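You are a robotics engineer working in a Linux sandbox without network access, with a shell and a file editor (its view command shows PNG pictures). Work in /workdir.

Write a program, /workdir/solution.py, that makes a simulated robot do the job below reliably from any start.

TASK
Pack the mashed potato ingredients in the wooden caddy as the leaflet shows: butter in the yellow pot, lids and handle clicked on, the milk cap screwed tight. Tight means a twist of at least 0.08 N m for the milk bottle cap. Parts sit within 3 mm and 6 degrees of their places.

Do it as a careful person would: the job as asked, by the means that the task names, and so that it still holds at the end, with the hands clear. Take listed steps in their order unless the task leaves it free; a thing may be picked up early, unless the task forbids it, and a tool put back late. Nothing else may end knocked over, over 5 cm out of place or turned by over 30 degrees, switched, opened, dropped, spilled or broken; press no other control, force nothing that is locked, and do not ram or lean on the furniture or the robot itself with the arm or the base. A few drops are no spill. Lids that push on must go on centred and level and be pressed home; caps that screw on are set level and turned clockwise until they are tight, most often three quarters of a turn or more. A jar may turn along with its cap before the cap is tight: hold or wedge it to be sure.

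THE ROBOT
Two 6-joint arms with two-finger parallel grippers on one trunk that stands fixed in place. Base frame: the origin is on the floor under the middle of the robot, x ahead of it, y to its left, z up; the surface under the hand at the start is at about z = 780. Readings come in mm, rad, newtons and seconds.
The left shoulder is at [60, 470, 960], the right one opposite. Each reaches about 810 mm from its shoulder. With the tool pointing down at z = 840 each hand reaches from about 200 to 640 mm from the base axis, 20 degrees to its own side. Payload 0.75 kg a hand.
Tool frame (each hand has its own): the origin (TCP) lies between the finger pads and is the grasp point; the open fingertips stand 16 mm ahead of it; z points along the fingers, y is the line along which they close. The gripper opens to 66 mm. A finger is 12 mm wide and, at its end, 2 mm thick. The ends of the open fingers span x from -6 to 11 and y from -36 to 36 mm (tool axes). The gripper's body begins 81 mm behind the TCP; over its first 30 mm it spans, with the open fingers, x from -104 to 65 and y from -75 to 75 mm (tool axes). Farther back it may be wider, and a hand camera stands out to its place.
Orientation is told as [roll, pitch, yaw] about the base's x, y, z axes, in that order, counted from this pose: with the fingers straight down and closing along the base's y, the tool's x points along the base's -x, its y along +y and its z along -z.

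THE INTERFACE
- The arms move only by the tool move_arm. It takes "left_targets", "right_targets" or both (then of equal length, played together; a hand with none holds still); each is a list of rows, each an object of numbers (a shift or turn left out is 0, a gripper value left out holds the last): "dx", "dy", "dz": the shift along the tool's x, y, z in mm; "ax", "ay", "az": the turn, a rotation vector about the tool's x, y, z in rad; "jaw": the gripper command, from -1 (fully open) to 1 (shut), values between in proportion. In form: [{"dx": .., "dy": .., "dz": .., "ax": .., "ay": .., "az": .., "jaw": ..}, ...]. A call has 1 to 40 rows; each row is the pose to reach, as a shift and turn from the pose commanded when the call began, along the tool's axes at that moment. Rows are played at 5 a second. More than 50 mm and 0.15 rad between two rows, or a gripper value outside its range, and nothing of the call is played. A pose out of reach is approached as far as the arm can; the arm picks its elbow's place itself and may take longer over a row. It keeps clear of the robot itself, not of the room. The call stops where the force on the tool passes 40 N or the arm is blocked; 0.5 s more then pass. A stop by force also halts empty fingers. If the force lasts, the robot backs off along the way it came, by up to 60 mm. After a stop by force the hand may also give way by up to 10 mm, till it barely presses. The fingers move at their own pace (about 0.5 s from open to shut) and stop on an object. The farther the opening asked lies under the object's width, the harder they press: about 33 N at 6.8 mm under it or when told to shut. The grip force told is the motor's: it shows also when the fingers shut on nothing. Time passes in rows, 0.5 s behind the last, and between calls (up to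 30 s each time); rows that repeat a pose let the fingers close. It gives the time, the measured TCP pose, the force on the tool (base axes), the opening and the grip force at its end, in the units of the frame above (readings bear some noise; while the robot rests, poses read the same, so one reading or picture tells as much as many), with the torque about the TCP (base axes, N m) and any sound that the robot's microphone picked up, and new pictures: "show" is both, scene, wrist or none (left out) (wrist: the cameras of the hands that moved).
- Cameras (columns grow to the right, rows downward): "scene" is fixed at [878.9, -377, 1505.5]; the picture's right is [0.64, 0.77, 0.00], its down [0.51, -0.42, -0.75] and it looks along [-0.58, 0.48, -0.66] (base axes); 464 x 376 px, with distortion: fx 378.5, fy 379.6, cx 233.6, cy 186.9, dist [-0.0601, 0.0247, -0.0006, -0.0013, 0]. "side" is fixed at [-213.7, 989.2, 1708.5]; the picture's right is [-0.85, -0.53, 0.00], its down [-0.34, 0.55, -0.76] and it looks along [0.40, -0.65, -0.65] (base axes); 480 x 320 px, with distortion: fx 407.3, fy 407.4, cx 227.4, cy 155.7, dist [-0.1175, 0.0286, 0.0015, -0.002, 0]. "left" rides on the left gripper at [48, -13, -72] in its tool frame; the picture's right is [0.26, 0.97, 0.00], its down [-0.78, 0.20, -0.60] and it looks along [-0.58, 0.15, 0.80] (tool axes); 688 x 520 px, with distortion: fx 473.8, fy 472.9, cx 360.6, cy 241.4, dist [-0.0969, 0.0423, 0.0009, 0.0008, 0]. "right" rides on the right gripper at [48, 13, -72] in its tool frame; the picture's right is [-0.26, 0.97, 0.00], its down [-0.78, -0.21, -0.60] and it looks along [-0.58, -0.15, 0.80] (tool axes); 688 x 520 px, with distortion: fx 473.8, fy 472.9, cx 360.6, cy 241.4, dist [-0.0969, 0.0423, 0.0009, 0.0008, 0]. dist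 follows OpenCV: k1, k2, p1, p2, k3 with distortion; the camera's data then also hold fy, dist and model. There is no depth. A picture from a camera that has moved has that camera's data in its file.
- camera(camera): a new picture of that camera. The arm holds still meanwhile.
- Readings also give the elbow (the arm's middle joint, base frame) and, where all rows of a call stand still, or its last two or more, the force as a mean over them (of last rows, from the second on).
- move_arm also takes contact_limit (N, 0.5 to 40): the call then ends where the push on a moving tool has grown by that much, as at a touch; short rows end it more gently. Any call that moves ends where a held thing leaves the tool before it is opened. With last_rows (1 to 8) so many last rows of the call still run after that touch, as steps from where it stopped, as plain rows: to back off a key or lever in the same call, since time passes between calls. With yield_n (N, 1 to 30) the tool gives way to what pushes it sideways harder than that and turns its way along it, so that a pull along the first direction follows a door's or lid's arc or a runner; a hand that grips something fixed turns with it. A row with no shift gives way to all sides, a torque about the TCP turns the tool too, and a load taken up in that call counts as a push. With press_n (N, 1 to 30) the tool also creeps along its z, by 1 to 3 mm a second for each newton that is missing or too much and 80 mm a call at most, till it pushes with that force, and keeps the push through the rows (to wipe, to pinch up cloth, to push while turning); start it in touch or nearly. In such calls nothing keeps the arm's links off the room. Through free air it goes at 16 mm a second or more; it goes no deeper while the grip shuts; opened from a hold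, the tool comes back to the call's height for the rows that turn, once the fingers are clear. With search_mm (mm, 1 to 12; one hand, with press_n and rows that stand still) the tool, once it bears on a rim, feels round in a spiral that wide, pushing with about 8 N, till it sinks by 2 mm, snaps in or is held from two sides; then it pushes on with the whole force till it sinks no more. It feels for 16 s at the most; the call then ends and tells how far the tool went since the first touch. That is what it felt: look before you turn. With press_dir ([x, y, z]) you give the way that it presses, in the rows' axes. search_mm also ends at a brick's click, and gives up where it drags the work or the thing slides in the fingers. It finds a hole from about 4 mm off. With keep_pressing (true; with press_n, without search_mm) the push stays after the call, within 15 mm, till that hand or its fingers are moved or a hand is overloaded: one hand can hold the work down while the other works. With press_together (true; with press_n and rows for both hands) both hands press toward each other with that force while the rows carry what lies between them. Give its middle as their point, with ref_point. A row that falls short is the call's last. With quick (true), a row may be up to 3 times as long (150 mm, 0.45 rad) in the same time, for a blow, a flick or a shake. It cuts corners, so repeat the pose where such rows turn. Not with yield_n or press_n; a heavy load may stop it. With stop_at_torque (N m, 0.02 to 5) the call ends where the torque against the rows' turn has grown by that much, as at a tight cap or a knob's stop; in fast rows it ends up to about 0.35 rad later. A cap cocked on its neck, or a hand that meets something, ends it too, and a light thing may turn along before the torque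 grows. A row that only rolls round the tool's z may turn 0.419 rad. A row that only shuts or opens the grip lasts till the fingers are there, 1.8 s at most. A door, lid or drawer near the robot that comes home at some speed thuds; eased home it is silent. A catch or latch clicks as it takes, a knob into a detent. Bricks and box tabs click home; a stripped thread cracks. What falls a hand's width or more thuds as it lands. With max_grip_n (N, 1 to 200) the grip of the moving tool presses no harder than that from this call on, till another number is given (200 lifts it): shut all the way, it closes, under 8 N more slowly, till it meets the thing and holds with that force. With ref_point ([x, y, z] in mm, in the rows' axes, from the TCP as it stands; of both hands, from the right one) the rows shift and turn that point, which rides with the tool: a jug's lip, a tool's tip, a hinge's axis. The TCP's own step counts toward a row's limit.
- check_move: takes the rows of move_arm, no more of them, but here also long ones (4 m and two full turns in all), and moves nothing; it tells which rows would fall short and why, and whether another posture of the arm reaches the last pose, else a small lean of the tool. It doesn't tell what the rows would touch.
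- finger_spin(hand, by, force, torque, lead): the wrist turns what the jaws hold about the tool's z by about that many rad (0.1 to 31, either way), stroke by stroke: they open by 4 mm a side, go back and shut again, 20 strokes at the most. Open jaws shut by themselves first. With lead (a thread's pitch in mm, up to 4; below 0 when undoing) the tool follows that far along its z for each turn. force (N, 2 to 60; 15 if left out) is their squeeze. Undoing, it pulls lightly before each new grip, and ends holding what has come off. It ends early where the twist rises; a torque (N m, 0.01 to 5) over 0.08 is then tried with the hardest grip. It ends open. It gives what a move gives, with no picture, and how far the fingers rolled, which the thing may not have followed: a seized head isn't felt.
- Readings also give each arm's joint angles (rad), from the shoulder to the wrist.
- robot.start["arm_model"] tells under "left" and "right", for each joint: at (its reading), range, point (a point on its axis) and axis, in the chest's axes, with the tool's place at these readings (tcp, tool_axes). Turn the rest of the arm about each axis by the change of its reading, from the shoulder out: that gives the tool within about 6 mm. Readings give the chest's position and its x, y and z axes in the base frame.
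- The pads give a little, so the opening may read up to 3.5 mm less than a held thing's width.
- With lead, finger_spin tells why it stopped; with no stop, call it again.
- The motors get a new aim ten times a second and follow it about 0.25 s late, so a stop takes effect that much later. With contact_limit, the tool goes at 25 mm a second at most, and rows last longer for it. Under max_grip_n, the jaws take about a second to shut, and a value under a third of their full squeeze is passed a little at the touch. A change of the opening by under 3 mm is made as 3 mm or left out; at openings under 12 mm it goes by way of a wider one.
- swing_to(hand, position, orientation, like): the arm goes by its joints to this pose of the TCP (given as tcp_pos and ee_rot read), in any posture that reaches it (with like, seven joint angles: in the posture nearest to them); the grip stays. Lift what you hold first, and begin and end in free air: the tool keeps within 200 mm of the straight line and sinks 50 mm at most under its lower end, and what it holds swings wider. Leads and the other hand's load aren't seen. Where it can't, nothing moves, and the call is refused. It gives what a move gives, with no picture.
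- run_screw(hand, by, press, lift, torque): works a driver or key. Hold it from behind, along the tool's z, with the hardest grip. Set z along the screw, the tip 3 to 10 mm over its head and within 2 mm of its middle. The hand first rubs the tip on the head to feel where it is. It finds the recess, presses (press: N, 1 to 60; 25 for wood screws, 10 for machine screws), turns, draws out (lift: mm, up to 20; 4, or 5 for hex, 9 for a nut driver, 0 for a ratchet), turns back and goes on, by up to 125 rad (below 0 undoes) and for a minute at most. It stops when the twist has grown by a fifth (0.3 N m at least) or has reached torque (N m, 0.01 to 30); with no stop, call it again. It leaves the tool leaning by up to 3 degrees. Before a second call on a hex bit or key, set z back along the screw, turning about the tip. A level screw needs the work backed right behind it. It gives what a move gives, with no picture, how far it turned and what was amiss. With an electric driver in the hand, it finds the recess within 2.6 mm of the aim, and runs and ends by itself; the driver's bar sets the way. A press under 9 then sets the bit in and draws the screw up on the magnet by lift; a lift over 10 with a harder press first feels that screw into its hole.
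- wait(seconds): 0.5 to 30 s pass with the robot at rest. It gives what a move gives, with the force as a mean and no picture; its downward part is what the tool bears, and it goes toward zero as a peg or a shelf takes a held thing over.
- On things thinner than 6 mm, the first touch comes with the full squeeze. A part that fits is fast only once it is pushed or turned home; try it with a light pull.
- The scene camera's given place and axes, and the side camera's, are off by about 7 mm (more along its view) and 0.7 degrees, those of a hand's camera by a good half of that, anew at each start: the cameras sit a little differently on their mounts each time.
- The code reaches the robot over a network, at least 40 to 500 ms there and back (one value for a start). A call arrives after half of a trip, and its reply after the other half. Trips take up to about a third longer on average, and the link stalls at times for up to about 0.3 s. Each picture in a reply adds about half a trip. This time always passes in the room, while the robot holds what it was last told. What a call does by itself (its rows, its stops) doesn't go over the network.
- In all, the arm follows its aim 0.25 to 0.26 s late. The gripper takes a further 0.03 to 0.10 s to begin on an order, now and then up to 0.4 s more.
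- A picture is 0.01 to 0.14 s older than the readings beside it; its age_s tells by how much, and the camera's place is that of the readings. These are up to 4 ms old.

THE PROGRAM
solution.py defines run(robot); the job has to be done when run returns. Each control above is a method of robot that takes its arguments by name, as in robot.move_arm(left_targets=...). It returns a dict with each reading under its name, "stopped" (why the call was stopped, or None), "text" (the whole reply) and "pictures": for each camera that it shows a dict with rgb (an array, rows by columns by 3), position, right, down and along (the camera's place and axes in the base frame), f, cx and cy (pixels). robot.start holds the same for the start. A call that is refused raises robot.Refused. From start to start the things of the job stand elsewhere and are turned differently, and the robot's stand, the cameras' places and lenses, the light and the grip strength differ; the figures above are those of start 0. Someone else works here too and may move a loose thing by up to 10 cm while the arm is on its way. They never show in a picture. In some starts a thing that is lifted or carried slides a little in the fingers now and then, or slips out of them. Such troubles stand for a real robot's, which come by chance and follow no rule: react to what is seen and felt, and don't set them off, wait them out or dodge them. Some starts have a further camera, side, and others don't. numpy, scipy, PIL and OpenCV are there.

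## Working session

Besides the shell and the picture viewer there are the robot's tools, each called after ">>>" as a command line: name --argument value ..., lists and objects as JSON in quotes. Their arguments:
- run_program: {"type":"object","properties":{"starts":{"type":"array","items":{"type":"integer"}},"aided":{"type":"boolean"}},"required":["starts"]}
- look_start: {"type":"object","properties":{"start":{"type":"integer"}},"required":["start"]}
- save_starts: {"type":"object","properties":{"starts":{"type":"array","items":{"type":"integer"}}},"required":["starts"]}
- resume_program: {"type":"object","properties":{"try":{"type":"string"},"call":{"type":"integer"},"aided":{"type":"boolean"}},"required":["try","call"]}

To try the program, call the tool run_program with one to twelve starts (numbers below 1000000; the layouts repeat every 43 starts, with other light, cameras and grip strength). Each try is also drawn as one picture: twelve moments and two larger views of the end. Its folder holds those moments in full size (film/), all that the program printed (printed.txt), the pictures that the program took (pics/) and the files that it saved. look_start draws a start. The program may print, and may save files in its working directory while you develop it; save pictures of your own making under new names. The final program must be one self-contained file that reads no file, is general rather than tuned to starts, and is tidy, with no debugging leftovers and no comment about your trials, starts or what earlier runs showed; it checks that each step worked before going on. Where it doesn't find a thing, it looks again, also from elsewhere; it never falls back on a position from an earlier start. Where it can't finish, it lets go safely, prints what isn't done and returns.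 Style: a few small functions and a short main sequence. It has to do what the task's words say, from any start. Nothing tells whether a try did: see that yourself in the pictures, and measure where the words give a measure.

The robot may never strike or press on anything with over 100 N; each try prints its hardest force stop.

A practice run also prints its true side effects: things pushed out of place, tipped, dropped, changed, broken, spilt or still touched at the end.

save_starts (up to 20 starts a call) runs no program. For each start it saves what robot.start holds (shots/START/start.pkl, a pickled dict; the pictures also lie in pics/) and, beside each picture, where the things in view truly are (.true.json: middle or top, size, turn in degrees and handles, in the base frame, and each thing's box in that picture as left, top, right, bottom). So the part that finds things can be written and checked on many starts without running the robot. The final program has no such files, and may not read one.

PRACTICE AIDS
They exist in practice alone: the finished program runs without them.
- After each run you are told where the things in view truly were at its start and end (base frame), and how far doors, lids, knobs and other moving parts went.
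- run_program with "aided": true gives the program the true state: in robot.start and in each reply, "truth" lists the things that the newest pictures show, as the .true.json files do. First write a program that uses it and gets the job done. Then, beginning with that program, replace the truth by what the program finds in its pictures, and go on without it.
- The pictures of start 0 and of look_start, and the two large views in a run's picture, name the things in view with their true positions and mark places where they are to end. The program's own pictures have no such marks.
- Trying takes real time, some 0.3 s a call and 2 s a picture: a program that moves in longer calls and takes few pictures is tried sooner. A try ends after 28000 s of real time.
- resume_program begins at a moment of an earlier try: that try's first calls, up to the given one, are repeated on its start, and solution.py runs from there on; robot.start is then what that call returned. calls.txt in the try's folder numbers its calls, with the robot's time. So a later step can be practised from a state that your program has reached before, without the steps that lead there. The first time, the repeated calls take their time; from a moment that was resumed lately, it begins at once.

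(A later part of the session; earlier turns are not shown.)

```bash
cd /workdir && cat off.py sp.py s2.py acc2.py cl.py t_c.py t_d.py devlog.py | head -260
```

```text
"""offline bench at a given call of a run (parts from the last checkpoint before it)"""
from dv import *
import re
def bench_at(r,call):
    d=rundir(r); L=loadlog.load(d,False)
    f=max((f for f in glob.glob(d+'/ck_*') if int(re.findall(r'(\d+)\.pkl',f)[0])<=call),key=lambda f:int(re.findall(r'(\d+)\.pkl',f)[0]))
    st=pickle.load(open(f,'rb'))
    class R: start=st['start']; Refused=Exception
    b=Bench(R)
    for p,T in zip(b.parts,st['parts']): p.pose=T
    for a,dd in zip(b.arms,st['arms']):
        vars(a).update(dd); a.held=None; a.read(L[call][2]); a.view.mount=a.mount
    b.caddy.pose,packed,_=st['extra']
    for p,k in zip(b.parts,packed): p.packed=k
    b.views=pickle.load(open(d+'/views.pkl','rb'))[0]; b.L=L
    return b
"""sp.py RUN call part : replay spot"""
from off import *
import sys
def view_at(r,call):
    d=rundir(r); out,_=pickle.load(open(d+'/views.pkl','rb')); L=loadlog.load(d)
    o=[o for o in out if o['call']>=call][0]
    p=L[o['call']][2]['pictures'][o['hand']]; p['rgb']=loadlog.rgb(p); v=View(p,o['mount'],o['gap']); v.pose=o['pose']; return v,o
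if __name__=='__main__':
    r='041_start52'; b=bench_at(r,94); v,o=view_at(r,94); part=b.parts[0]
    T=o['items'][0][1]
    # recover guess
    for x,y in ((-102,75),(-102,50),(-102,100)):
        G=pose([x,y,0],turn(np.pi/2*Z))
        print(x,y,np.round((T-G)[:3,3],1))
    G=pose([-102,75,0],turn(np.pi/2*Z))
    doubt = part.rest_doubt(G, 3) + spread(0, 0, 1.5, 0, 0, 0)
    fit=Search(part.shape,G,doubt,[v],b.obstacles(part))
    print(fit.quality,fit.count,np.round((fit.pose-G)[:3,3],1), np.round(to_twist(inverse(G)@fit.pose)*[1,1,1,57,57,57],1))
    ims=[draw(v,[(part.shape,G,(255,0,255))],1,r=12)[::-1,::-1].copy(),draw(v,[(part.shape,fit.pose,(255,0,255))],1,r=12)[::-1,::-1].copy()]
    mont(ims,'v/a.png',2,1,['guess','fit'])
"""s2.py RUN call [call..]: overlays for the views taken at (or just after) these calls; or RUN name:label"""
from dv import *
import sys
d=rundir(sys.argv[1]); out,_=pickle.load(open(d+'/views.pkl','rb')); L=loadlog.load(d); K={p.name:p for p in kit()}
def view(o):
    p=L[o['call']][2]['pictures'][o['hand']]; p['rgb']=loadlog.rgb(p); v=View(p,o['mount'],o['gap']); v.pose=o['pose']; return v
sel=[]
for a in sys.argv[2:]:
    if a.lstrip('-').isdigit(): sel.append(out[int(a)] if int(a)<0 else [o for o in out if o['call']>=int(a)][0])
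    else: sel+=[o for o in out if any(n==a for n,T in o['items'])]
ims=[]; sc=2 if len(sel)==1 else 1
for o in sel[:9]:
    items=[(K[n].shape,T,(255,0,255) if n!='caddy' else (0,255,0)) for n,T in o['items']]
    ims.append(draw(view(o),items,sc,r=9 if sc==2 else 12)[::-1,::-1].copy())
mont(ims,'v/a.png',min(len(ims),2 if len(ims)<5 else 3),1 if len(ims)<5 else .67,[o['call'] for o in sel])
print(len(sel))
from bi import *
import re
P={'yellow lid':(37,0),'green lid':(-37,0),'blue lid':(37,74),'purple lid':(-37,74),'milk cap':(37,-74)}
A=[]
for d in sorted(sum((glob.glob('runs/%s_*'%r) for r in sys.argv[1:]),[])):
    L=loadlog.load(d,False); T={}
    txt=open(d+'/dev.txt').read(); s=d[5:].ljust(13)
    last=[o['truth'] for n,k,o in L if o.get('truth') and caddy_truth(o['truth']) is not None]
    for k,p in P.items():
        t=[(caddy_truth(T),t) for T in last[-30:] for t in T if t['name']==TN[k]]
        seen=re.findall(r'off %s \[([^\]]*)\]'%k,txt)
        if t and seen:
            true=apply(inverse(t[-1][0]),np.array(t[-1][1]['centre']))[:2]-p; A.append(true)
            s+=' %d (%4.1f %4.1f|%4.1f %4.1f)%s'%(len(seen),*np.array(seen[-1].split(),float)[:2],*true,'*' if np.hypot(*true)>2.6 else ' ')
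    print(s)
print(np.mean(A,0),np.std(A,0))
from dv import *
import sys
L=loadlog.load(rundir(sys.argv[1]),False)
for k in range(int(sys.argv[2]),int(sys.argv[3])):
    n,kw,o=L[k]; h='right' if 'right_targets' in kw else 'left'; rows=kw[h+'_targets']
    print(k,h[0],len(rows),kw.get('show') or '',kw.get('max_grip_n') or '',o[h+'_tcp_pos'],np.round(o[h+'_force']),o[h+'_finger_gap'],o[h+'_finger_force'],o.get('heard') or '',(o['stopped'] or '')[:60])


WALL = 7500
real_run, real_pack = run, pack


def run(robot):
    global pack, Bench
    robot = dev_start(robot); bench = Bench(robot); Bench = lambda robot: bench
    def pack(bench, part, *a):
        if not part.packed: save(robot, bench, part.name)
        real_pack(bench, part, *a)
    try:
        real_run(robot)
    finally:
        dev_end(robot, bench)


CK = '037_start3', 72, 1
GROW = (0.35 + 0.65 * SHARES) * SWAY


def v1(part, near, far, roll=0.08):
    middle = (near + far) / 2
    if not part.slots[0] and middle > 35:
        return (0, 0, 41, 0, 41), (0, 0, 28, 0, 29), SWAY * (1.2, 2.5, 0, 2.5, 0), 0
    if near > 21:
        return (-1, 0, 25, 0, 30), (1, 0, 12, 0, 26), GROW * (0, 7, 0, 0, 0), roll
    if far > 21:
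        return (1.5, 0, min(near, 16), 0, min(far, 26)), (1.5, 0, 12, 0, 9), GROW * (0, 0, 0, 9, 0), roll * 0.7
    return (0, 0, near, 0, far), (0, 0, -6, 0, -6), SWAY * (0, 2, 0, 2, 0), 0


def v2(part, near, far, roll=0.06):
    middle = (near + far) / 2
    if not part.slots[0] and middle > 35:
        return (0, 0, 41, 0, 41), (0, 0, 26, 0, 27), SWAY * (1.2, 2.5, 0, 2.5, 0), 0
    if near > 21 or far > 21:
        C = (0.35 + 0.65 * SHARES) * np.cos(7 * np.pi * SHARES)
        return (0, 0, min(near, 26), 0, min(far, 28)), (0, 0, 7, 0, 7), GROW * (0, 6, 0, 6, 0) + C * (2, 2, 0, -2, 0), roll
    return (0, 0, near, 0, far), (0, 0, -6, 0, -6), SWAY * (0, 2, 0, 2, 0), 0


VARIANTS = {'v1': v1, 'v1flat': partial(v1, roll=0), 'v2': v2}


def trial(bench, arm, part, move):
    out = []
    for attempt in range(9):
        if not watch(bench, arm, arm.other):
            observe(bench, arm.other, part, 0.6 * np.cos(2 * attempt)); out.append('?')
            continue
        goal = min(spins(part.goal, np.pi), key=lambda T: T[:3, 0] @ (T - arm.base)[:3, 3])
        now = inverse(goal) @ arm.tool @ arm.grasp
        flip = pose(axes=turn(np.pi * (now[0, 0] < 0) * Z))
        ends = apply(now @ flip, np.outer([part.half, -part.half], X))
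        out.append('(%.0f|%.0f,%.0f|%.0f,%.0f)' % (ends[0, 0] - part.half, *ends[0, 1:], *ends[1, 1:]))
        if ends[:, 2].max() < 5:
            break
        start, end, wander, roll = move(part, *ends[:, 2])
        rub(arm, lambda *numbers: goal @ askew(part, *numbers) @ pose(axes=turn(roll * X)) @ flip, start, end, wander)
    return out, goal @ flip


def run(robot):
    robot = dev_start(robot); bench = restore(robot, *CK[:2]); part = bench.parts[CK[2]]
    try:
        carry, direct = plan(bench, part)
        arm = take(bench, part, carry); lift_to(bench, arm, carry.end); observe(bench, arm.other, part, 0)
        g0 = None
        for k in range(12):
            name = list(VARIANTS)[k % len(VARIANTS)]
            c0 = bench.caddy.pose
            out, goal = trial(bench, arm, part, VARIANTS[name])
            g0 = arm.grasp if g0 is None else g0
            print('RES', name, len(out) - 1, ' '.join(out), 'drift', fmt((to_twist(inverse(c0) @ bench.caddy.pose) * DEG)[[0, 1, 5]]), 'pivot', fmt((to_twist(inverse(g0) @ arm.grasp) * DEG)[[0, 2, 4]]))
            drift = levelled(bench.caddy.pose, 0)
            if strides(np.eye(4), drift, 8, 0.06) > 1:
                arm.reach(inverse(drift) @ arm.tool, 2); move_caddy(bench, np.eye(4)); watch(bench, arm, arm.other)
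                goal = inverse(drift) @ goal; goal = bench.caddy.pose @ goal
            bring(arm, goal, 50)
    finally:
        dev_end(robot, bench)
import pickle, time, resource, numpy as np
import builtins
def print(*a, **k):
    with open('dev.txt', 'a') as f: builtins.print(*a, **k, file=f)
    if str(a[0]).startswith(('Given', 'The caddy', 'wall')): builtins.print(*a, **k)
class Logged:
    def __init__(s,robot):
        s._r=robot; s.Refused=robot.Refused; s.start=robot.start; s._f=open('log.pkl','wb'); s._put("start",{},robot.start); s.n=0; s.n0=0; s.waited=0; s.t0=time.time(); s.limit=globals().get("WALL",3600); s.start0=robot.start
    def _put(s,name,kw,o):
        d={k:v for k,v in o.items() if k!='pictures'}
        d['pictures']={c:{**{k:v for k,v in p.items() if k!='rgb'},'sig':p['rgb'][::40,::40].copy()} for c,p in o.get('pictures',{}).items()}
        pickle.dump((name,kw,d),s._f); s._f.flush()
    def note(s,**kw):
        pickle.dump(('note',kw,{}),s._f); s._f.flush()
    def __getattr__(s,name):
        f=getattr(s._r,name)
        def call(**kw):
            t=time.time(); o=f(**kw); o['wall']=time.time()-t; s.waited+=o['wall']; s.n+=1; s._put(name,kw,o)
            if time.time()-s.t0>s.limit: raise KeyboardInterrupt('wall limit')
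            return o
        return call


class Light:
    def __init__(s, v):
        for k in ('pose', 'mount', 'gap', 'quality', 'items'):
            if hasattr(v, k): setattr(s, k, getattr(v, k))


def dev_start(robot):
    np.set_printoptions(suppress=True, precision=2, linewidth=200)
    robot = Logged(robot); snap = Arm.snap; robot.views = []
    def keep(arm):
        if robot.views:
            for k, (w, d) in enumerate(robot.views[:-3]):
                if isinstance(w, View): robot.views[k] = (Light(w), d)
        v = snap(arm); robot.views.append((v, dict(hand=arm.hand, q=arm.joints, call=robot.n, tag=getattr(robot, 'tag', None) if 'tag' in robot.__dict__ else None, tool=arm.tool, held=arm.held and arm.held.name, grasp=arm.grasp))); return v
    Arm.snap = keep
    return robot


def dev_end(robot, bench):
    print('wall %.0f waited %.0f cpu %.0f MB %.0f calls %d' % (time.time() - robot.t0, robot.waited, time.process_time(), resource.getrusage(0).ru_maxrss / 1e3, robot.n))
    out = [dict(d, pose=v.pose, mount=v.mount, gap=v.gap, quality=getattr(v, "quality", None), items=getattr(v, "items", [])) for v, d in robot.views]
    pickle.dump((out, [(a.base, a.errors, a.mount, a.sightings) for a in bench.arms]), open('views.pkl', 'wb'))


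def save(robot, bench, label):
    P = bench.parts
    bench.extra = bench.caddy.pose, [p.packed for p in P], 0
    state = dict(start={k: v for k, v in robot.start0.items()}, parts=[p.pose for p in P], extra=getattr(bench, 'extra', None),
                 arms=[{k: (P.index(v) if k == 'held' and v else v) for k, v in vars(a).items() if k not in ('robot', 'reply', 'other', 'view')} for a in bench.arms])
    pickle.dump(state, open('ck_%s_%d.pkl' % (label.replace(' ', '_'), robot.n + robot.n0), 'wb'))


def restore(robot, run, call):
    import glob
    state = pickle.load(open(glob.glob('/workdir/runs/%s*/ck_*_%d.pkl' % (run, call))[0], 'rb'))
    now, robot.start = robot.start, state['start']
    robot.start0, robot.n0 = state['start'], call
    bench = Bench(robot)
    for p, T in zip(bench.parts, state['parts']): p.pose = T
    for a, d in zip(bench.arms, state['arms']):
        d.pop('play', 0); d.pop('heard', 0); vars(a).update(d); a.held = None if d['held'] is None else bench.parts[d['held']]
        if a.hand + '_tcp_pos' in now: a.read(now)
    if state['extra']:
        bench.caddy.pose, packed, _ = state['extra']
        for p, k in zip(bench.parts, packed): p.packed = k
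    if abs(np.linalg.svd(bench.caddy.pose[:3, :3])[1] - 1).max() > 1e-9:
        bench.caddy.pose = levelled(bench.caddy.pose, 0)
        for p in bench.parts:
            if p.packed: p.pose = p.goal
    for a in bench.arms: a.view.mount = a.mount
    return bench


def truth_of(reply, origin):
    return {t['name']: (np.array(t['centre']) - origin, t['tilt'], t['yaw']) for t in reply.get('truth', [])}


def state(arm, goal, label=''):
    r = arm.reply; h = arm.hand
    print('   %-8s' % label, np.round(to_twist(inverse(goal) @ arm.tool @ arm.grasp) * [1, 1, 1, 57, 57, 57], 1), 'F', np.round(r[h + '_force']), 'gap %.1f' % arm.gap, ' '.join(l for l in r['text'].split('\n') if not l.startswith(('left', 'right', 'time', 'chest', 'truth')))[:200])


def log_moves(robot):
    play = Arm.play; robot.moves = []
    def logged(arm, path, *a, **k):
        start, lag = arm.joints, arm.lag
        ok = play(arm, path, *a, **k)
        robot.moves.append((arm.hand, start, lag, np.array(path), arm.joints, k, arm.held and arm.held.name, arm.reply['time']))
        pickle.dump(robot.moves, open('moves.pkl', 'wb'))
        return ok
    Arm.play = logged


def true_of(arm, name, origin):
    return [(np.array(t['centre']) - origin, t['tilt'], t['yaw']) for t in arm.reply.get('truth', []) if t['name'] == name]


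DEG = np.array([1, 1, 1, 57.3, 57.3, 57.3])
```

```bash
cd /workdir && grep -n "" runs/044_start61/dev.txt | sed -n '244,$p' | cut -c1-130 | grep -v "stroke" | awk 'NR<=215'
```

```text
244:    at 14 [0.8 -0.4 15.1 -0.2 -0.1 -0.0] F [-3.2 -2.0 -0.5] gap 34.0 
245:    at -1 [0.2 0.9 1.0 0.2 -0.4 0.0] F [0.9 0.8 3.5] gap 34.0 
246:    at 1 [4.1 -2.0 2.8 0.0 -0.4 0.0] F [0.8 -1.0 4.8] gap 34.0 
256:    at 2 [0.0 -0.0 1.1 -0.0 -0.1 -0.0] F [-2.0 -2.8 -2.8] gap 34.0 
257:    track caddy q0.89 n36 [-0.0 0.3 0.2 0.0 -0.1 0.6]
258:    track caddy q0.89 n36 [-0.0 0.3 0.2 0.0 -0.1 0.6]
259:    track caddy q0.71 n436 [-0.6 0.5 -0.1 -0.3 -0.1 -0.0]
260:    spot milk cap q0.82 n59 [1.2 -1.3 -0.0 0.0 -0.0 -0.0]
261:    off milk cap [1.2 -1.4 0.0]
262:    TRUE milk cap [37.7 -75.7 86.0 101.0] tilt 0
263:salt right True cost 0.08 tilt 10 t1347 call 532
264:    spot salt q0.80 n101 [-0.3 0.5 0.7 -0.0 0.1 -0.0]
265:    grip [-0.0 0.2 0.4 -0.2 0.0 0.0] F [2.9 4.2 1.9] gap 26.7 
266:    track caddy q0.74 n198 [0.1 -0.1 -0.4 0.3 -0.1 0.1]
267:    held salt q0.85 n91 [0.0 -0.0 -0.5 -0.4 0.1 0.0]
268:    at 46 [-1.3 -0.7 43.0 -0.2 0.3 -0.0] F [1.8 2.0 0.1] gap 26.7 
269:    at 17 [0.1 -1.1 16.6 -0.2 -0.0 0.0] F [-1.8 -3.0 -0.6] gap 26.7 
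270:    track caddy q0.71 n187 [-0.0 0.2 -0.2 -0.0 -0.1 0.1]
271:    held salt q0.85 n91 [-0.0 0.1 -0.1 0.0 0.1 0.0]
272:    at 14 [0.0 -0.2 14.8 -0.0 -0.0 0.0] F [-0.7 0.3 -1.2] gap 26.7 
273:    at -1 [-0.5 -0.2 0.1 0.1 -0.1 -0.0] F [-0.4 -0.2 -1.5] gap 26.7 
274:    track caddy q0.75 n327 [-0.1 0.1 0.4 -0.2 0.1 -0.4]
275:    spot salt q0.78 n90 [0.2 -1.1 0.1 -0.1 0.2 -0.0]
276:    off salt [-0.3 -1.3 0.1]
277:    TRUE salt [-38.0 -58.3 6.0 69.0] tilt 0
278:pepper right True cost 1.51 tilt 50 t1405 call 557
279:    spot pepper q0.78 n84 [0.6 -2.4 -0.7 3.4 0.0 0.4]
280:    grip [0.3 1.0 -0.9 -0.2 -0.1 -0.2] F [1.2 0.3 0.8] gap 26.5 
281:    track caddy q0.67 n241 [1.2 1.0 0.2 0.4 0.0 0.1]
282:    held pepper q0.87 n63 [-1.5 5.7 0.2 6.4 1.7 0.0]
283:    at 46 [1.8 3.5 55.9 1.0 -0.4 0.0] F [2.6 1.6 6.2] gap 26.5 
284:    at 17 [0.9 -6.5 9.8 -1.0 -0.2 0.0] F [2.2 -2.0 -0.2] gap 26.5 
285:    track caddy q0.73 n110 [-0.4 7.0 0.1 -0.2 0.0 -1.0]
286:    held pepper q0.32 n63 [-0.3 0.7 -0.9 0.2 0.1 0.0]
287:    held pepper q0.32 n63 [-1.7 3.9 -1.2 4.2 2.0 0.1]
288:    held pepper q0.52 n69 [-2.9 -0.2 12.8 -3.4 -0.8 0.2]
289:    at 14 [0.3 1.3 14.0 0.3 -0.2 -0.0] F [0.2 -3.4 1.2] gap 26.5 
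290:    at -1 [2.0 3.4 11.5 1.2 -0.6 -0.0] F [-0.9 -3.8 11.3] gap 26.5 
291:    at 22 [-3.2 0.4 14.2 -1.1 -0.0 0.0] F [0.4 -0.3 -0.9] gap 26.5 
292:    track caddy q0.27 n91 [-3.2 3.1 0.9 -0.0 -0.0 -0.5]
293:    track caddy q0.78 n78 [1.0 14.8 -0.0 0.0 -0.1 -2.0]
294:    held pepper q0.47 n76 [0.4 -0.6 2.6 1.2 -0.1 -0.1]
295:    held pepper q0.54 n69 [0.9 -2.3 -4.5 -3.1 -0.6 0.0]
296:    held pepper q0.48 n75 [0.7 -1.4 2.6 1.3 -0.4 -0.1]
297:    at 14 [-1.2 1.8 18.3 0.5 0.1 0.0] F [-2.8 -2.9 -0.4] gap 26.5 
298:    at -1 [3.3 1.7 7.7 0.8 -0.6 0.0] F [0.0 -1.8 4.3] gap 26.5 
299:    at 22 [0.5 1.7 22.1 0.1 -0.2 0.0] F [1.2 0.2 -1.2] gap 26.5 
300:    track caddy q0.38 n150 [0.3 2.8 1.0 -0.0 0.1 -1.7]
301:    track caddy q0.69 n133 [0.9 13.5 0.9 0.1 0.2 -1.2]
302:    held pepper q0.55 n68 [-0.2 -1.4 0.2 -0.2 0.2 0.1]
303:    held pepper q0.57 n67 [-0.2 -2.0 0.2 -0.2 0.2 0.1]
304:    held pepper q0.58 n66 [-0.2 -1.9 0.2 -0.1 0.2 0.1]
305:    at 14 [0.1 0.5 13.3 -0.0 0.0 0.0] F [-1.3 -4.1 0.3] gap 26.5 
306:    at -1 [1.0 3.9 6.5 1.0 0.0 -0.0] F [-1.4 -6.0 8.9] gap 26.5 
307:    at 22 [-2.2 -0.9 14.3 -0.9 0.1 0.0] F [-2.1 -1.1 -2.0] gap 26.5 
308:    track caddy q0.28 n105 [-3.2 1.7 0.4 -0.2 -0.1 -0.4]
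309:    track caddy q0.69 n84 [0.9 16.0 -0.1 0.1 -0.1 -2.1]
310:    held pepper q0.48 n69 [-0.1 0.3 1.3 0.8 -0.1 -0.1]
311:    held pepper q0.46 n70 [0.1 1.1 1.3 0.9 -0.2 -0.1]
312:    held pepper q0.51 n73 [0.2 4.6 1.3 0.9 -0.2 -0.2]
313:    at 14 [-0.4 -0.6 13.6 -0.1 -0.0 0.0] F [-0.5 -3.1 -1.0] gap 26.5 
314:    at -1 [-2.7 6.6 8.1 1.3 0.3 0.0] F [-1.3 1.6 7.1] gap 26.5 
315:    at 22 [5.5 -5.3 16.4 -0.7 -0.6 0.0] F [2.0 0.8 0.3] gap 26.5 
316:    track caddy q0.34 n135 [2.3 -0.4 -0.3 -0.1 -0.1 -1.2]
317:    track caddy q0.67 n112 [4.1 12.8 0.1 -0.0 0.1 -2.1]
318:    held pepper q0.49 n76 [-0.3 0.8 2.3 1.3 0.3 0.0]
319:    held pepper q0.48 n76 [0.6 -1.2 2.3 1.3 0.4 -0.0]
320:    held pepper q0.61 n72 [5.4 -2.9 2.3 1.4 0.1 -1.0]
321:    at 14 [-0.1 0.8 14.3 0.1 -0.0 -0.0] F [-1.6 -4.3 -1.6] gap 26.5 
322:    at -1 [-0.1 4.5 9.5 1.5 0.1 -0.0] F [-3.6 -4.9 7.8] gap 26.5 
323:    at 22 [0.4 -1.5 16.2 -1.0 -0.6 0.0] F [-2.6 -2.9 -1.9] gap 26.5 
324:Trying again: the pepper does not settle
325:    at 8 [2.3 -0.4 9.2 0.2 -0.4 0.0] F [1.6 1.5 -0.7] gap 26.5 
326:    at 0 [2.6 0.9 4.0 0.1 -0.6 -0.0] F [0.6 1.5 1.6] gap 26.5 
327:    track caddy q0.37 n494 [-1.0 -1.3 -1.7 -0.1 0.0 -1.9]
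328:    track caddy q0.64 n536 [2.0 15.2 -2.1 -0.0 0.0 -1.9]
329:pepper right True cost 0.25 tilt 20 t1654 call 648
330:    spot pepper q0.12 n99 [-2.5 5.6 1.3 -0.1 -0.0 0.0]
331:    spot pepper q0.12 n81 [-1.0 2.0 0.3 -0.0 -0.0 -0.0]
332:Trying again: the pepper is not where it was, or out of reach
333:    track caddy q0.73 n516 [-0.0 0.0 -0.0 -0.1 0.0 -0.0]
334:    seek pepper 0.65 [-12.0 -121.8 13.6 89.6]
335:pepper right True cost 1.51 tilt 45 t1683 call 663
336:    spot pepper q0.72 n84 [-0.6 -0.3 -0.4 0.0 -0.4 -0.1]
337:    grip [-0.4 -0.4 0.6 -0.1 -0.2 -0.1] F [-0.2 -0.2 -0.2] gap 26.5 
338:    track caddy q0.71 n262 [-0.1 -0.2 1.4 0.0 -0.0 -0.1]
339:    held pepper q0.89 n65 [-0.1 0.4 -0.1 0.2 0.2 0.1]
340:    at 46 [-1.3 -0.3 45.3 0.3 0.1 -0.0] F [-2.0 -1.7 -1.6] gap 26.5 
341:    at 17 [-0.7 -1.4 12.7 -0.6 0.4 0.0] F [-1.7 -2.4 -0.3] gap 26.5 
342:    track caddy q0.70 n142 [0.3 -0.3 -0.1 -0.0 0.1 -0.2]
343:    held pepper q0.88 n66 [-0.1 -1.2 0.1 -0.4 0.1 0.0]
344:    at 14 [0.1 -0.1 13.5 0.0 -0.0 0.0] F [0.0 0.5 -1.1] gap 26.5 
345:    at -1 [0.5 0.6 -0.8 0.2 0.2 -0.0] F [1.5 -1.4 1.7] gap 26.5 
346:    track caddy q0.67 n340 [-0.4 -0.6 0.2 -0.1 -0.2 0.4]
347:    spot pepper q0.79 n69 [-0.1 -0.5 -0.3 -0.1 0.0 -0.0]
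348:    off pepper [0.4 0.1 -0.2]
349:    TRUE pepper [-36.8 -90.8 6.0 69.0] tilt 0
350:salt top right True cost 0.88 tilt 25 t1755 call 688
351:    spot salt top q0.71 n76 [0.4 1.4 0.9 -0.0 -0.0 0.0]
352:    grip [-0.5 -0.4 -0.9 -0.1 -0.2 -0.1] F [1.1 0.9 -0.1] gap 27.5 
353:    track caddy q0.73 n190 [0.2 1.2 -1.1 -0.0 0.0 -0.2]
354:    held salt top q0.92 n62 [0.1 0.1 0.1 -0.2 0.0 -0.0]
355:    spot salt q0.73 n70 [0.1 1.9 0.1 0.1 0.2 0.0]
356:    at 11 [-0.0 0.0 10.3 0.1 -0.1 0.0] F [1.1 2.4 0.0] gap 27.5 
357:    at 0 [0.7 0.3 2.3 0.2 -0.1 -0.0] F [2.0 4.0 -0.1] gap 27.5 
358:    press 8 
359:    press 14 snap
360:    track caddy q0.80 n203 [-0.2 0.1 0.0 0.1 0.2 0.1]
361:    spot salt top q0.85 n80 [0.0 -0.1 0.0 0.0 -0.1 -0.0]
362:    off salt top [0.1 0.0 0.3]
363:pepper top right True cost 0.52 tilt 20 t1807 call 712
364:    spot pepper top q0.67 n80 [0.9 -0.7 -0.0 0.0 -0.0 -0.0]
365:    grip [0.1 0.3 -1.0 -0.1 0.1 0.1] F [-1.1 0.5 0.6] gap 27.3 
366:    track caddy q0.69 n235 [-0.3 -0.1 0.5 0.0 -0.0 0.0]
367:    held pepper top q0.89 n68 [-0.5 -0.7 0.8 0.2 -0.4 -0.0]
368:    spot pepper q0.79 n59 [0.1 0.6 0.1 -0.2 0.0 0.0]
369:    at 11 [0.1 0.3 12.5 0.1 -0.1 0.0] F [-2.0 -3.5 -1.7] gap 27.3 
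370:    at 0 [0.9 1.2 1.1 0.1 -0.2 -0.0] F [-0.3 1.2 1.8] gap 27.3 
371:    press 8 
372:    press 14 snap
373:    track caddy q0.74 n275 [-0.0 -0.1 -0.2 0.1 0.2 0.0]
374:    spot pepper top q0.86 n80 [-0.8 -0.5 0.1 -0.0 -0.1 -0.0]
375:    off pepper top [0.2 0.9 -0.1]
376:    track caddy q0.74 n440 [1.0 -0.5 0.1 0.0 -0.4 -0.1]
377:    spot yellow lid q0.68 n77 [-0.3 -1.7 -0.0 0.0 -0.1 0.0]
378:    off yellow lid [-1.4 -0.7 0.8]
379:    TRUE yellow lid [35.9 -1.8 54.0 67.0] tilt 0
380:    track caddy q0.74 n583 [0.1 0.4 -0.8 -0.1 -0.1 0.1]
381:    spot green lid q0.79 n78 [-0.6 -1.5 -0.2 0.0 -0.0 0.0]
382:    off green lid [-1.5 -0.9 0.7]
383:    TRUE green lid [-38.3 -1.7 54.0 67.0] tilt 0
384:    track caddy q0.70 n390 [-0.2 -0.4 0.5 -0.1 0.4 -0.1]
385:    spot blue lid q0.75 n78 [-1.6 -1.3 0.1 -0.0 -0.1 0.0]
386:    off blue lid [-2.9 -0.8 0.3]
387:    TRUE blue lid [35.0 72.2 54.0 67.0] tilt 0
388:    track caddy q0.67 n163 [0.1 -0.2 -0.0 0.0 -0.2 -0.0]
389:    spot blue lid q0.91 n77 [0.2 -0.1 -0.2 -0.1 -0.0 -0.0]
390:    grip [0.9 -0.0 0.9 0.1 0.1 0.3] F [3.2 -2.0 2.3] gap 55.4 
391:    at 2 [0.1 0.4 2.9 -0.0 0.1 -0.0] F [0.0 0.0 -0.7] gap 55.4 
392:    track caddy q0.70 n183 [0.3 -0.1 -0.4 0.0 0.0 0.2]
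393:    spot blue lid q0.68 n72 [-0.5 -0.2 -0.1 -0.1 -0.1 0.0]
394:    off blue lid [-0.4 0.1 2.8]
395:    TRUE blue lid [36.8 73.5 54.0 67.0] tilt 0
396:    track caddy q0.70 n186 [0.1 -0.2 -0.1 -0.0 0.0 0.1]
397:    spot purple lid q0.56 n21 [3.0 -19.5 0.0 0.0 0.0 -0.0]
398:    track caddy q0.81 n469 [-0.3 1.1 0.2 0.2 0.0 -0.2]
399:    spot purple lid q0.81 n78 [-1.6 -0.9 0.1 -0.1 -0.1 0.0]
400:    off purple lid [-2.0 -1.3 0.1]
401:    TRUE purple lid [-39.1 72.3 54.0 67.0] tilt 0
402:    track caddy q0.74 n275 [0.2 -0.1 0.1 -0.1 -0.1 0.0]
403:    spot purple lid q0.87 n77 [0.3 -0.2 -0.1 -0.1 -0.0 0.0]
404:    grip [-0.2 0.3 -0.6 0.1 0.0 -0.3] F [-0.4 0.2 0.0] gap 54.8 
405:    at 2 [0.4 -0.1 0.0 -0.2 -0.2 0.0] F [2.8 -3.2 0.6] gap 54.8 
406:    track caddy q0.74 n274 [-0.3 -0.0 0.0 0.1 0.2 0.1]
407:    spot purple lid q0.92 n70 [0.2 -0.2 -0.3 0.0 -0.0 0.0]
408:    off purple lid [0.5 -0.3 -0.2]
409:    TRUE purple lid [-37.4 73.6 54.0 67.0] tilt 0
410:    track caddy q0.68 n408 [-0.6 -0.3 -0.0 -0.3 0.2 -0.1]
411:    spot milk cap q0.83 n58 [-0.3 -1.6 -0.0 0.0 -0.0 0.0]
412:    off milk cap [0.6 -3.2 0.0]
413:    TRUE milk cap [38.0 -77.6 86.0 101.0] tilt 0
414:    track caddy q0.96 n82 [0.6 0.2 0.2 0.1 -0.2 -0.3]
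415:    spot milk cap q0.97 n58 [0.3 -0.4 -0.1 0.0 0.0 -0.0]
416:    grip [-0.3 -0.6 -2.2 0.2 0.1 0.1] F [0.4 -1.0 1.6] gap 34.0 
417:    at 2 [-0.4 -0.7 -0.3 -0.0 -0.0 -0.0] F [-0.5 -0.4 2.2] gap 34.0 
418:    track caddy q0.90 n61 [0.2 -0.3 0.1 -0.0 0.1 0.0]
419:    spot milk cap q0.97 n56 [-0.3 -0.8 0.1 -0.0 -0.0 0.0]
420:    off milk cap [-0.7 -1.4 -0.2]
421:    TRUE milk cap [36.7 -75.8 86.0 101.0] tilt 0
422:    track caddy q0.92 n62 [-0.1 0.0 -0.0 0.0 -0.0 0.0]
423:    spot salt top q0.00 n0 [0.0 0.0 0.0 0.0 0.0 0.0]
424:    track caddy q0.73 n502 [-0.7 0.5 -0.3 -0.2 0.0 0.2]
425:    spot salt top q0.75 n79 [0.3 0.2 0.1 0.0 -0.1 -0.0]
426:    off salt top [0.4 0.2 0.4]
427:    track caddy q0.72 n513 [0.2 -0.0 0.7 0.0 -0.0 0.0]
428:    spot pepper top q0.75 n79 [0.2 -0.3 0.1 -0.0 -0.0 -0.0]
429:    off pepper top [0.4 0.6 -0.0]
430:handle left True cost 1.55 tilt 41 t1999 call 804
431:    spot handle q0.66 n177 [-0.3 -1.7 2.3 0.0 0.0 0.0]
432:    grip [1.1 -1.2 -0.4 -0.0 0.1 -0.2] F [-2.3 1.9 -0.2] gap 18.9 
433:    track caddy q0.71 n538 [0.3 0.5 -0.6 -0.0 0.2 -0.0]
434:    track caddy q0.72 n512 [0.0 -0.8 -0.1 0.0 -0.2 -0.0]
435:    held handle q0.64 n615 [2.3 -0.9 -2.1 -1.3 -0.5 -0.2]
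436:    held handle q0.64 n615 [2.3 -0.8 -2.2 -1.3 -0.4 -0.2]
437:    held handle q0.65 n615 [2.2 -0.9 -2.2 -1.4 -0.4 -0.2]
438:   ends [ 0.4 -3.3 36.3] [ 0.4 -0.8 41.7]
439:    track caddy q0.69 n461 [-0.2 0.8 -0.4 0.2 0.1 0.0]
440:    track caddy q0.66 n543 [0.6 0.2 0.2 -0.1 -0.0 -0.1]
441:    held handle q0.60 n519 [0.6 -0.5 0.9 -0.4 -0.3 -0.2]
442:    held handle q0.60 n518 [0.6 -0.5 0.9 -0.4 -0.3 -0.2]
443:    held handle q0.60 n520 [0.6 -0.5 0.9 -0.4 -0.3 -0.2]
444:   ends [ 0.4  0.2 12.8] [ 0.9  0.5 28.4]
445:    track caddy q0.70 n537 [-0.3 -0.1 0.1 -0.0 -0.0 -0.0]
446:    track caddy q0.77 n507 [0.3 -0.7 -0.2 -0.0 -0.2 -0.0]
447:    held handle q0.69 n595 [-0.6 -2.4 -1.1 -0.8 0.3 -0.2]
448:    held handle q0.69 n595 [-0.6 -2.4 -1.1 -0.8 0.3 -0.2]
449:    held handle q0.69 n595 [-0.6 -2.4 -1.1 -0.8 0.3 -0.2]
450:   ends [-1.5 -1.   9.5] [-1.4 -0.7 12.7]
451:    track caddy q0.74 n504 [-0.1 0.2 0.4 0.0 -0.1 -0.1]
452:    track caddy q0.73 n497 [-0.0 0.2 0.3 0.0 -0.1 0.0]
453:    held handle q0.72 n588 [-1.4 -1.7 0.5 -0.5 0.4 -0.4]
454:   ends [-2.5 -0.4  0.6] [-2.4  1.5  3.5]
455:    track caddy q0.43 n252 [-4.0 1.7 0.3 0.2 -0.0 -1.7]
456:    track caddy q0.58 n326 [-3.7 14.3 0.6 -0.1 -0.0 -1.9]
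457:    held handle q0.33 n181 [-4.9 2.9 2.2 0.6 1.2 0.2]
458:    held handle q0.60 n198 [-8.3 10.6 5.5 2.4 2.2 -3.1]
459:    held handle q0.68 n223 [-11.7 1.3 10.2 0.1 2.3 -5.8]
460:    press 8 
461:    press 14 snap
462:    track caddy q0.65 n334 [-4.1 -0.4 -0.9 0.1 0.1 -0.6]
463:    spot yellow lid q0.66 n68 [-0.7 -0.5 -0.2 0.2 0.0 -0.0]
464:    off yellow lid [-2.0 -1.4 0.6]
465:    TRUE yellow lid [35.9 3.3 54.0 67.0] tilt 0
466:    track caddy q0.76 n570 [-0.0 -5.6 -0.0 -0.2 -0.1 0.1]
467:    spot green lid q0.84 n78 [0.4 5.6 -0.1 -0.0 -0.0 -0.0]
```

```bash
cd /workdir && python3 cl.py 044_start61 557 600; python3 s2.py 044_start61 559 568 574 581
```

```text
557 r 1 wrist  [424.7, -8.9, 892.8] [-1. -2. -1.] 65.6 0.1  
558 r 3   [424.7, -8.7, 893.2] [-2. -1. -2.] 65.6 0.1  
559 r 27   [473.1, -311.3, 954.6] [-1. -1. -1.] 65.6 0.0  
560 r 25   [370.7, -462.5, 847.4] [ 1. -1. -1.] 65.6 0.0  
561 r 1 wrist  [370.7, -462.5, 847.5] [ 1. -0. -1.] 65.6 0.1  
562 r 8   [372.6, -467.7, 821.9] [-0.  1. -2.] 41.6 0.1  
563 r 11   [370.1, -448.0, 798.9] [ 1. -0. -0.] 41.6 0.0  
564 r 4   [372.6, -448.8, 799.6] [ 0.  0. -1.] 41.6 0.0  
565 r 4   [371.6, -448.8, 800.2] [-1.  0. -1.] 41.6 0.1  
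566 r 3  200 [372.5, -448.7, 800.2] [1. 0. 1.] 26.5 32.5  
567 r 8   [373.1, -448.8, 821.1] [-1. -0. -2.] 26.5 32.9  
568 r 27   [455.3, -315.9, 958.5] [-0. -0. -0.] 26.5 32.6  
569 r 27   [435.3, -45.5, 947.0] [-0. -1. -1.] 26.5 32.9  
570 r 5   [436.4, -46.9, 911.6] [-2. -1. -1.] 26.5 32.7  
571 r 14   [361.3, -97.0, 908.2] [ 2.  2. -0.] 26.5 33.3  
572 r 1 wrist  [361.2, -97.1, 908.1] [ 2.  0. -1.] 26.5 32.7  
573 r 14   [436.5, -46.1, 912.5] [-0. -1.  1.] 26.5 33.0  
574 r 12   [436.8, -42.5, 914.8] [3. 2. 6.] 26.5 33.4  
575 r 13   [436.6, -50.7, 868.3] [ 2. -2. -0.] 26.5 33.5  
576 r 14   [433.3, -102.0, 865.4] [ 0. -0. -0.] 26.5 33.2  
577 r 1 wrist  [433.3, -101.9, 865.5] [-0. -1. -1.] 26.5 33.2  
578 r 14   [437.2, -50.4, 868.7] [ 0. -1.  0.] 26.5 33.3  
579 r 10   [440.5, -43.8, 858.0] [ 3. -2.  1.] 26.5 33.3  
580 r 4   [438.4, -41.5, 858.2] [-1. -3. -0.] 26.5 32.7  
581 r 4   [437.7, -40.6, 857.9] [ 0. -4. -0.] 26.5 32.8  
582 r 4   [436.9, -40.3, 858.4] [-3. -6. -1.] 26.5 33.2  
583 r 4   [437.0, -38.9, 859.1] [-3. -4. -0.] 26.5 33.0  
584 r 4   [438.5, -39.0, 859.5] [ 0. -3.  1.] 26.5 33.0  
585 r 5   [438.5, -39.0, 857.9] [ 1. -2.  2.] 26.5 33.6  
586 r 38   [439.4, -37.9, 857.5] [-3. -3.  4.] 26.5 32.6  
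587 r 7   [440.1, -37.8, 856.9] [-1. -4. 11.] 26.5 32.8  
588 r 6   [435.0, -38.6, 859.9] [ 0. -0. -1.] 26.5 33.3  
589 r 14   [433.4, -89.2, 855.6] [ 0.  0. -1.] 26.5 32.7  
590 r 1 wrist  [433.3, -89.1, 855.6] [ 0.  0. -0.] 26.5 32.7  
591 r 14   [434.0, -37.8, 859.7] [-2. -1. -1.] 26.5 32.5  
592 r 9   [438.1, -27.1, 861.1] [ 3. -2.  0.] 26.5 33.1  
593 r 4   [437.9, -26.8, 861.2] [ 2. -1. -0.] 26.5 32.7  
594 r 4   [436.7, -25.4, 861.6] [ 2. -2. -0.] 26.5 32.9  
595 r 4   [435.2, -23.6, 862.2] [ 0. -2. -2.] 26.5 33.0  
596 r 4   [436.0, -22.9, 864.3] [ 2. -1. -0.] 26.5 33.3  
597 r 4   [434.9, -22.9, 868.0] [-3. -3. -0.] 26.5 33.1  
598 r 6   [438.1, -23.6, 863.0] [ 3. -0. -0.] 26.5 32.4  
599 r 4   [435.7, -23.6, 862.3] [ 2.  1. -2.] 26.5 33.1  
4
```

View /workdir/v/a.png

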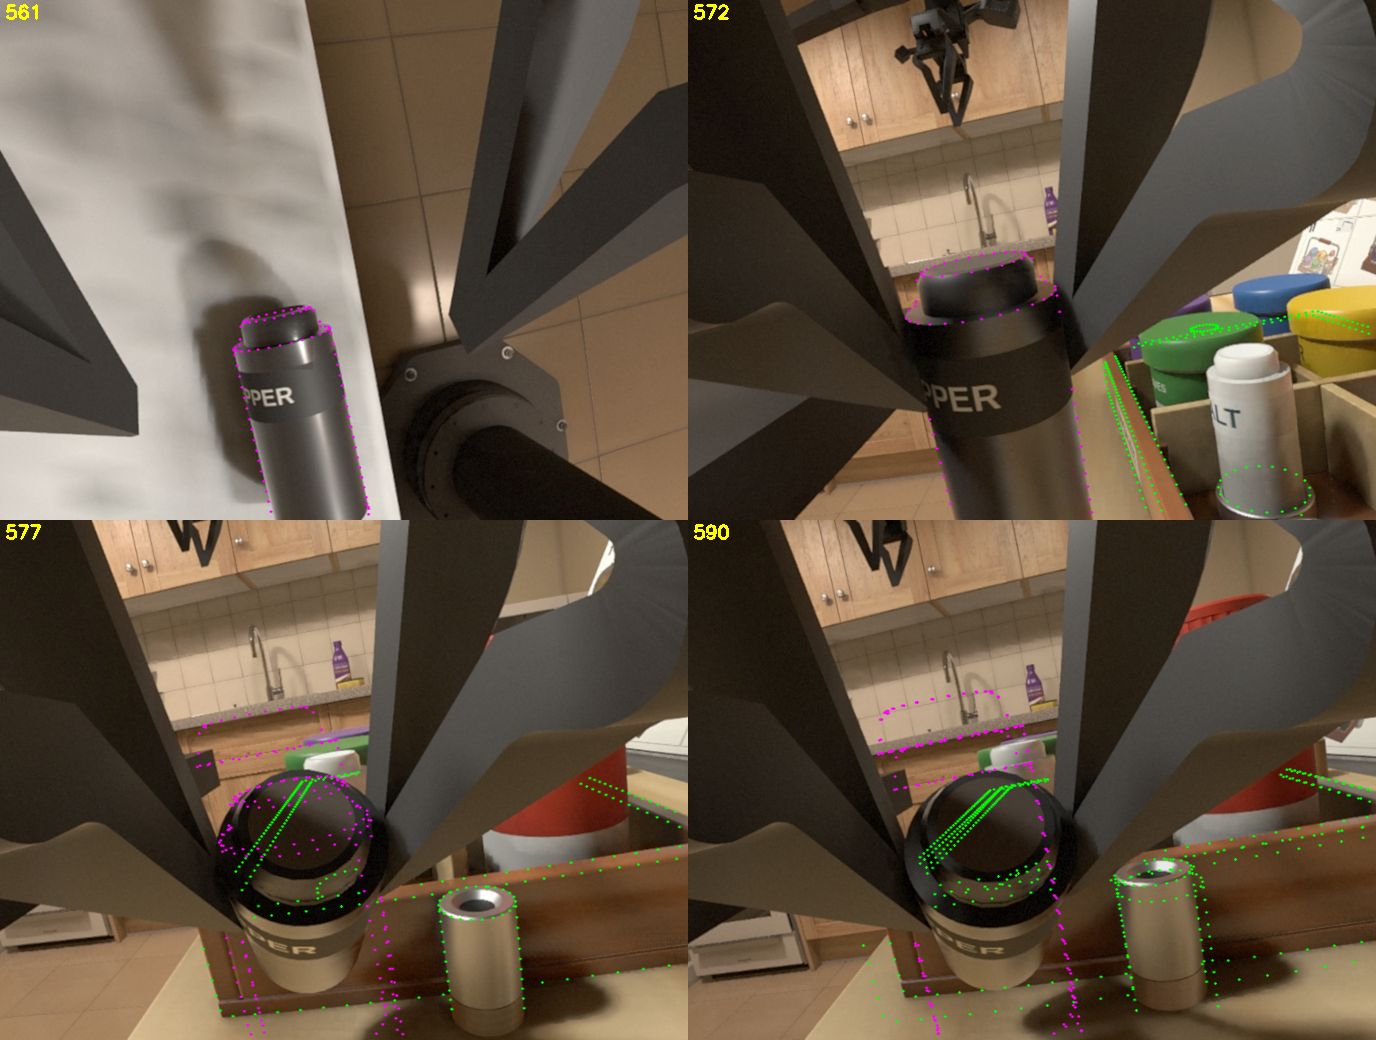

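```bash
cd /workdir && python3 acc2.py 044 043; grep -n -E "yellow lid|^handle|^milk|^salt|^pepper|Trying" runs/044_start45/dev.txt | cut -c1-120 | tail -40
```

```text
043_start10   3 (-0.8  0.1|-0.7 -0.7)  4 (-0.3 -0.5| 0.3 -1.7)  3 (-0.5  0.3| 0.3  0.3)  3 (-0.3  0.1| 0.3 -1.7)  4 ( 0.1 -0.1| 0.3  0.3) 
043_start11   6 ( 1.9  1.5| 2.3  0.5)  4 ( 1.5  0.6| 2.3 -0.6)  3 (-0.9 -0.0| 0.2 -1.4)  7 ( 1.4  1.1| 3.2 -0.6)* 3 ( 0.3 -0.8|-0.5 -1.4) 
043_start17   4 (-0.3 -0.0| 1.3 -1.8)  3 (-1.7 -0.1|-0.8 -1.2)  3 (-1.1  0.4| 0.8 -0.7)  3 (-0.3  1.3| 1.7 -0.3)  3 (-1.1  0.2|-1.1  0.2) 
043_start19   3 ( 0.8 -0.7|-0.3 -0.3)  3 (-0.6  0.7| 0.7 -1.3)  3 ( 0.3  1.5| 0.7  0.7)  4 (-0.1 -1.3| 0.7 -3.3)* 3 ( 0.5 -0.1| 0.7 -0.3) 
043_start23   3 (-0.3 -0.7| 0.7 -0.7)  3 (-0.7 -0.2| 0.6 -1.4)  3 ( 0.0  1.3| 2.0  0.3)  3 (-0.1  1.4| 2.0  0.6)  3 ( 0.3 -1.2|-0.6 -1.6) 
043_start24   3 ( 0.8 -0.3|-0.0 -0.6)  3 (-0.8  0.3| 1.0 -1.4)  3 (-1.3  0.6| 0.3 -0.6)  3 (-2.0  0.9|-0.7 -0.3)  3 ( 1.7  0.4| 1.7  0.3) 
043_start26   3 (-0.7 -0.3| 0.3 -0.3)  4 (-0.6  0.3| 0.3 -1.0)  3 (-0.5  0.6|-0.4 -0.3)  3 (-1.2  0.8|-0.4 -1.0)  4 (-0.0  0.8| 1.1  1.7) 
043_start28   3 (-1.4  0.4| 0.3  0.0)  3 (-1.4 -0.1| 0.3 -1.0)  3 (-1.2  1.0| 0.3 -1.0)  3 (-0.7  0.0| 0.3 -2.0)  3 ( 0.3  0.4| 0.3  0.0) 
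043_start29   1 (-1.4 -0.4|-0.8  6.2)* 1 (-0.7 -0.1|-1.1 -9.7)* 1 (-0.3  0.1| 1.4  6.2)*
043_start68   3 (-1.6  0.4|-0.3 -0.3)  3 (-1.1 -0.4|-0.3 -2.3)  4 ( 0.9  0.9| 1.7 -0.3)  3 (-1.5  1.0|-0.3 -0.3)  11 ( 2.3 -0.6| 2.7 -0.3)*
044_start11   3 (-0.4 -0.7| 0.7 -0.7)  3 (-0.9  1.0|-0.3  0.7)  4 ( 0.2 -0.4| 1.0 -0.7)  3 (-1.2 -0.1|-1.1 -1.3)  3 ( 0.1 -1.3|-0.6 -1.6) 
044_start29   3 (-0.2 -0.6| 0.3 -0.3)  3 ( 0.2 -0.2| 0.3 -1.0)  3 (-1.5 -1.2|-1.4 -1.3)  3 ( 0.5 -0.5| 0.6 -1.0)  3 ( 0.0 -0.7| 0.0 -1.3) 
044_start45   5 (-0.2 -0.3|-3.0  0.0)* 3 (-2.0 -0.2|-1.0 -1.0)  3 ( 0.1  0.6| 0.0  0.0)  3 (-0.4  0.4| 0.0 -1.0)  5 ( 0.1 -2.0| 0.0 -2.0) 
044_start48   3 ( 0.3 -1.3| 0.6 -1.7)  5 (-2.1  0.9|-0.3 -0.3)  3 (-0.6 -0.1|-0.0 -0.6)  3 (-1.2  0.7|-0.1 -0.3)  4 (-0.2  0.1| 0.4  0.3) 
044_start50   4 (-0.5  1.0| 1.3  0.3)  3 (-0.7 -0.7| 0.3 -1.4)  3 (-0.9  1.2|-0.3  1.4)  3 (-0.4  1.1| 0.6  0.6)  4 ( 0.7 -0.3| 1.0 -0.7) 
044_start51   1 (-1.4  1.2|-0.3  1.0)  1 (-1.8  0.3|-1.3  0.0)  1 (-1.2  1.6|-1.3  2.0)  1 (-0.6  0.3|-0.3  0.0)  1 (-0.9 -0.9|-0.3 -1.0) 
044_start53   4 (-0.3  0.2|-1.0 -0.3)  3 (-0.9 -1.1|-0.1 -1.7)  3 (-0.4 -0.3| 1.6 -1.3)  3 (-0.6  1.0| 0.6  0.3)  3 ( 0.3  1.1| 0.5  0.6) 
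044_start55   3 (-0.9  1.2| 0.7  0.0)  4 ( 0.8  0.7| 1.7  0.0)  3 (-0.3 -0.1| 0.7 -1.0)  3 (-0.4  0.4| 0.7  0.0)  3 (-0.2  0.1|-0.3 -1.0) 
044_start57   4 ( 0.5 -0.2| 0.7 -0.7)  3 (-1.0  0.1|-1.3 -0.3)  3 (-1.3  0.2|-0.0  0.4)  3 ( 0.1  0.0| 0.9 -0.4)  4 ( 0.8 -0.7| 0.4 -0.7) 
044_start59   3 (-1.3 -0.3| 0.7 -1.0)  3 (-0.9  0.2|-0.4 -0.4)  3 (-0.8  0.2| 0.3  0.1)  3 (-0.7 -0.2| 1.2 -1.4)  3 (-0.8  0.2|-0.9  0.0) 
044_start61   3 (-2.0 -1.4|-1.1  3.9)* 4 (-0.3  0.9|-0.1  1.4)  5 ( 0.0  1.5|-0.6 -0.0)  5 (-0.1  0.3| 2.4  0.5)  13 (-0.6  3.2|-2.5  2.8)*
044_start63   3 (-0.2  1.4| 0.3  0.3)  3 (-0.1  0.4| 0.3 -0.4)  3 (-0.5  0.7|-0.4 -0.6)  3 ( 0.5 -0.8| 0.6 -1.4)  3 ( 0.6 -2.0| 1.0 -1.7) 
[ 0.24 -0.4 ] [1.   1.62]
5:    seek yellow lid 0.71 [115.4 205.2 -1.3 0.6]
134:Trying again: the green pot is not where it was, or out of reach
183:yellow lid left True cost 0.22 tilt 5 t949 call 339
184:    spot yellow lid q0.75 n55 [0.9 -1.9 -0.4 0.0 -0.1 0.0]
187:    held yellow lid q0.91 n64 [-0.3 0.2 1.1 -1.4 -1.7 0.0]
195:    spot yellow lid q0.81 n54 [-0.8 0.9 -0.3 0.0 0.1 -0.0]
196:    off yellow lid [-1.6 1.2 0.9]
197:    TRUE yellow lid [36.0 1.4 54.0 67.0] tilt 0
244:milk bottle right True cost 0.14 tilt 15 t1161 call 446
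255:milk cap right True cost 0.31 tilt 15 t1216 call 467
294:salt right True cost 0.07 tilt 10 t1456 call 579
309:pepper right True cost 0.01 tilt 0 t1531 call 610
324:salt top right True cost 0.21 tilt 10 t1601 call 642
341:pepper top right True cost 0.12 tilt 0 t1673 call 679
355:    spot yellow lid q0.73 n78 [-0.1 0.5 -0.1 0.1 -0.0 -0.0]
356:    off yellow lid [-1.7 1.6 0.8]
357:    TRUE yellow lid [37.0 0.4 54.0 67.0] tilt 0
359:    spot yellow lid q0.83 n76 [0.5 -0.3 -0.0 -0.0 -0.0 0.0]
363:    spot yellow lid q0.58 n55 [0.0 -1.0 -0.1 -0.0 -0.0 -0.0]
364:    off yellow lid [0.4 -0.9 3.0]
365:    TRUE yellow lid [38.0 -1.7 54.0 67.0] tilt 0
390:handle left True cost 0.18 tilt 14 t1788 call 734
418:    spot yellow lid q0.84 n65 [4.8 0.2 0.0 -0.0 -0.0 0.0]
419:    off yellow lid [5.2 -0.7 3.0]
420:    TRUE yellow lid [37.0 -1.0 54.0 67.0] tilt 0
422:    spot yellow lid q0.66 n77 [-2.1 -0.6 -0.1 0.1 -0.1 -0.0]
426:    spot yellow lid q0.65 n59 [0.1 -0.4 -0.0 0.0 -0.0 -0.0]
427:    off yellow lid [-0.2 -0.3 3.2]
428:    TRUE yellow lid [34.0 0.0 54.0 67.0] tilt 0
```

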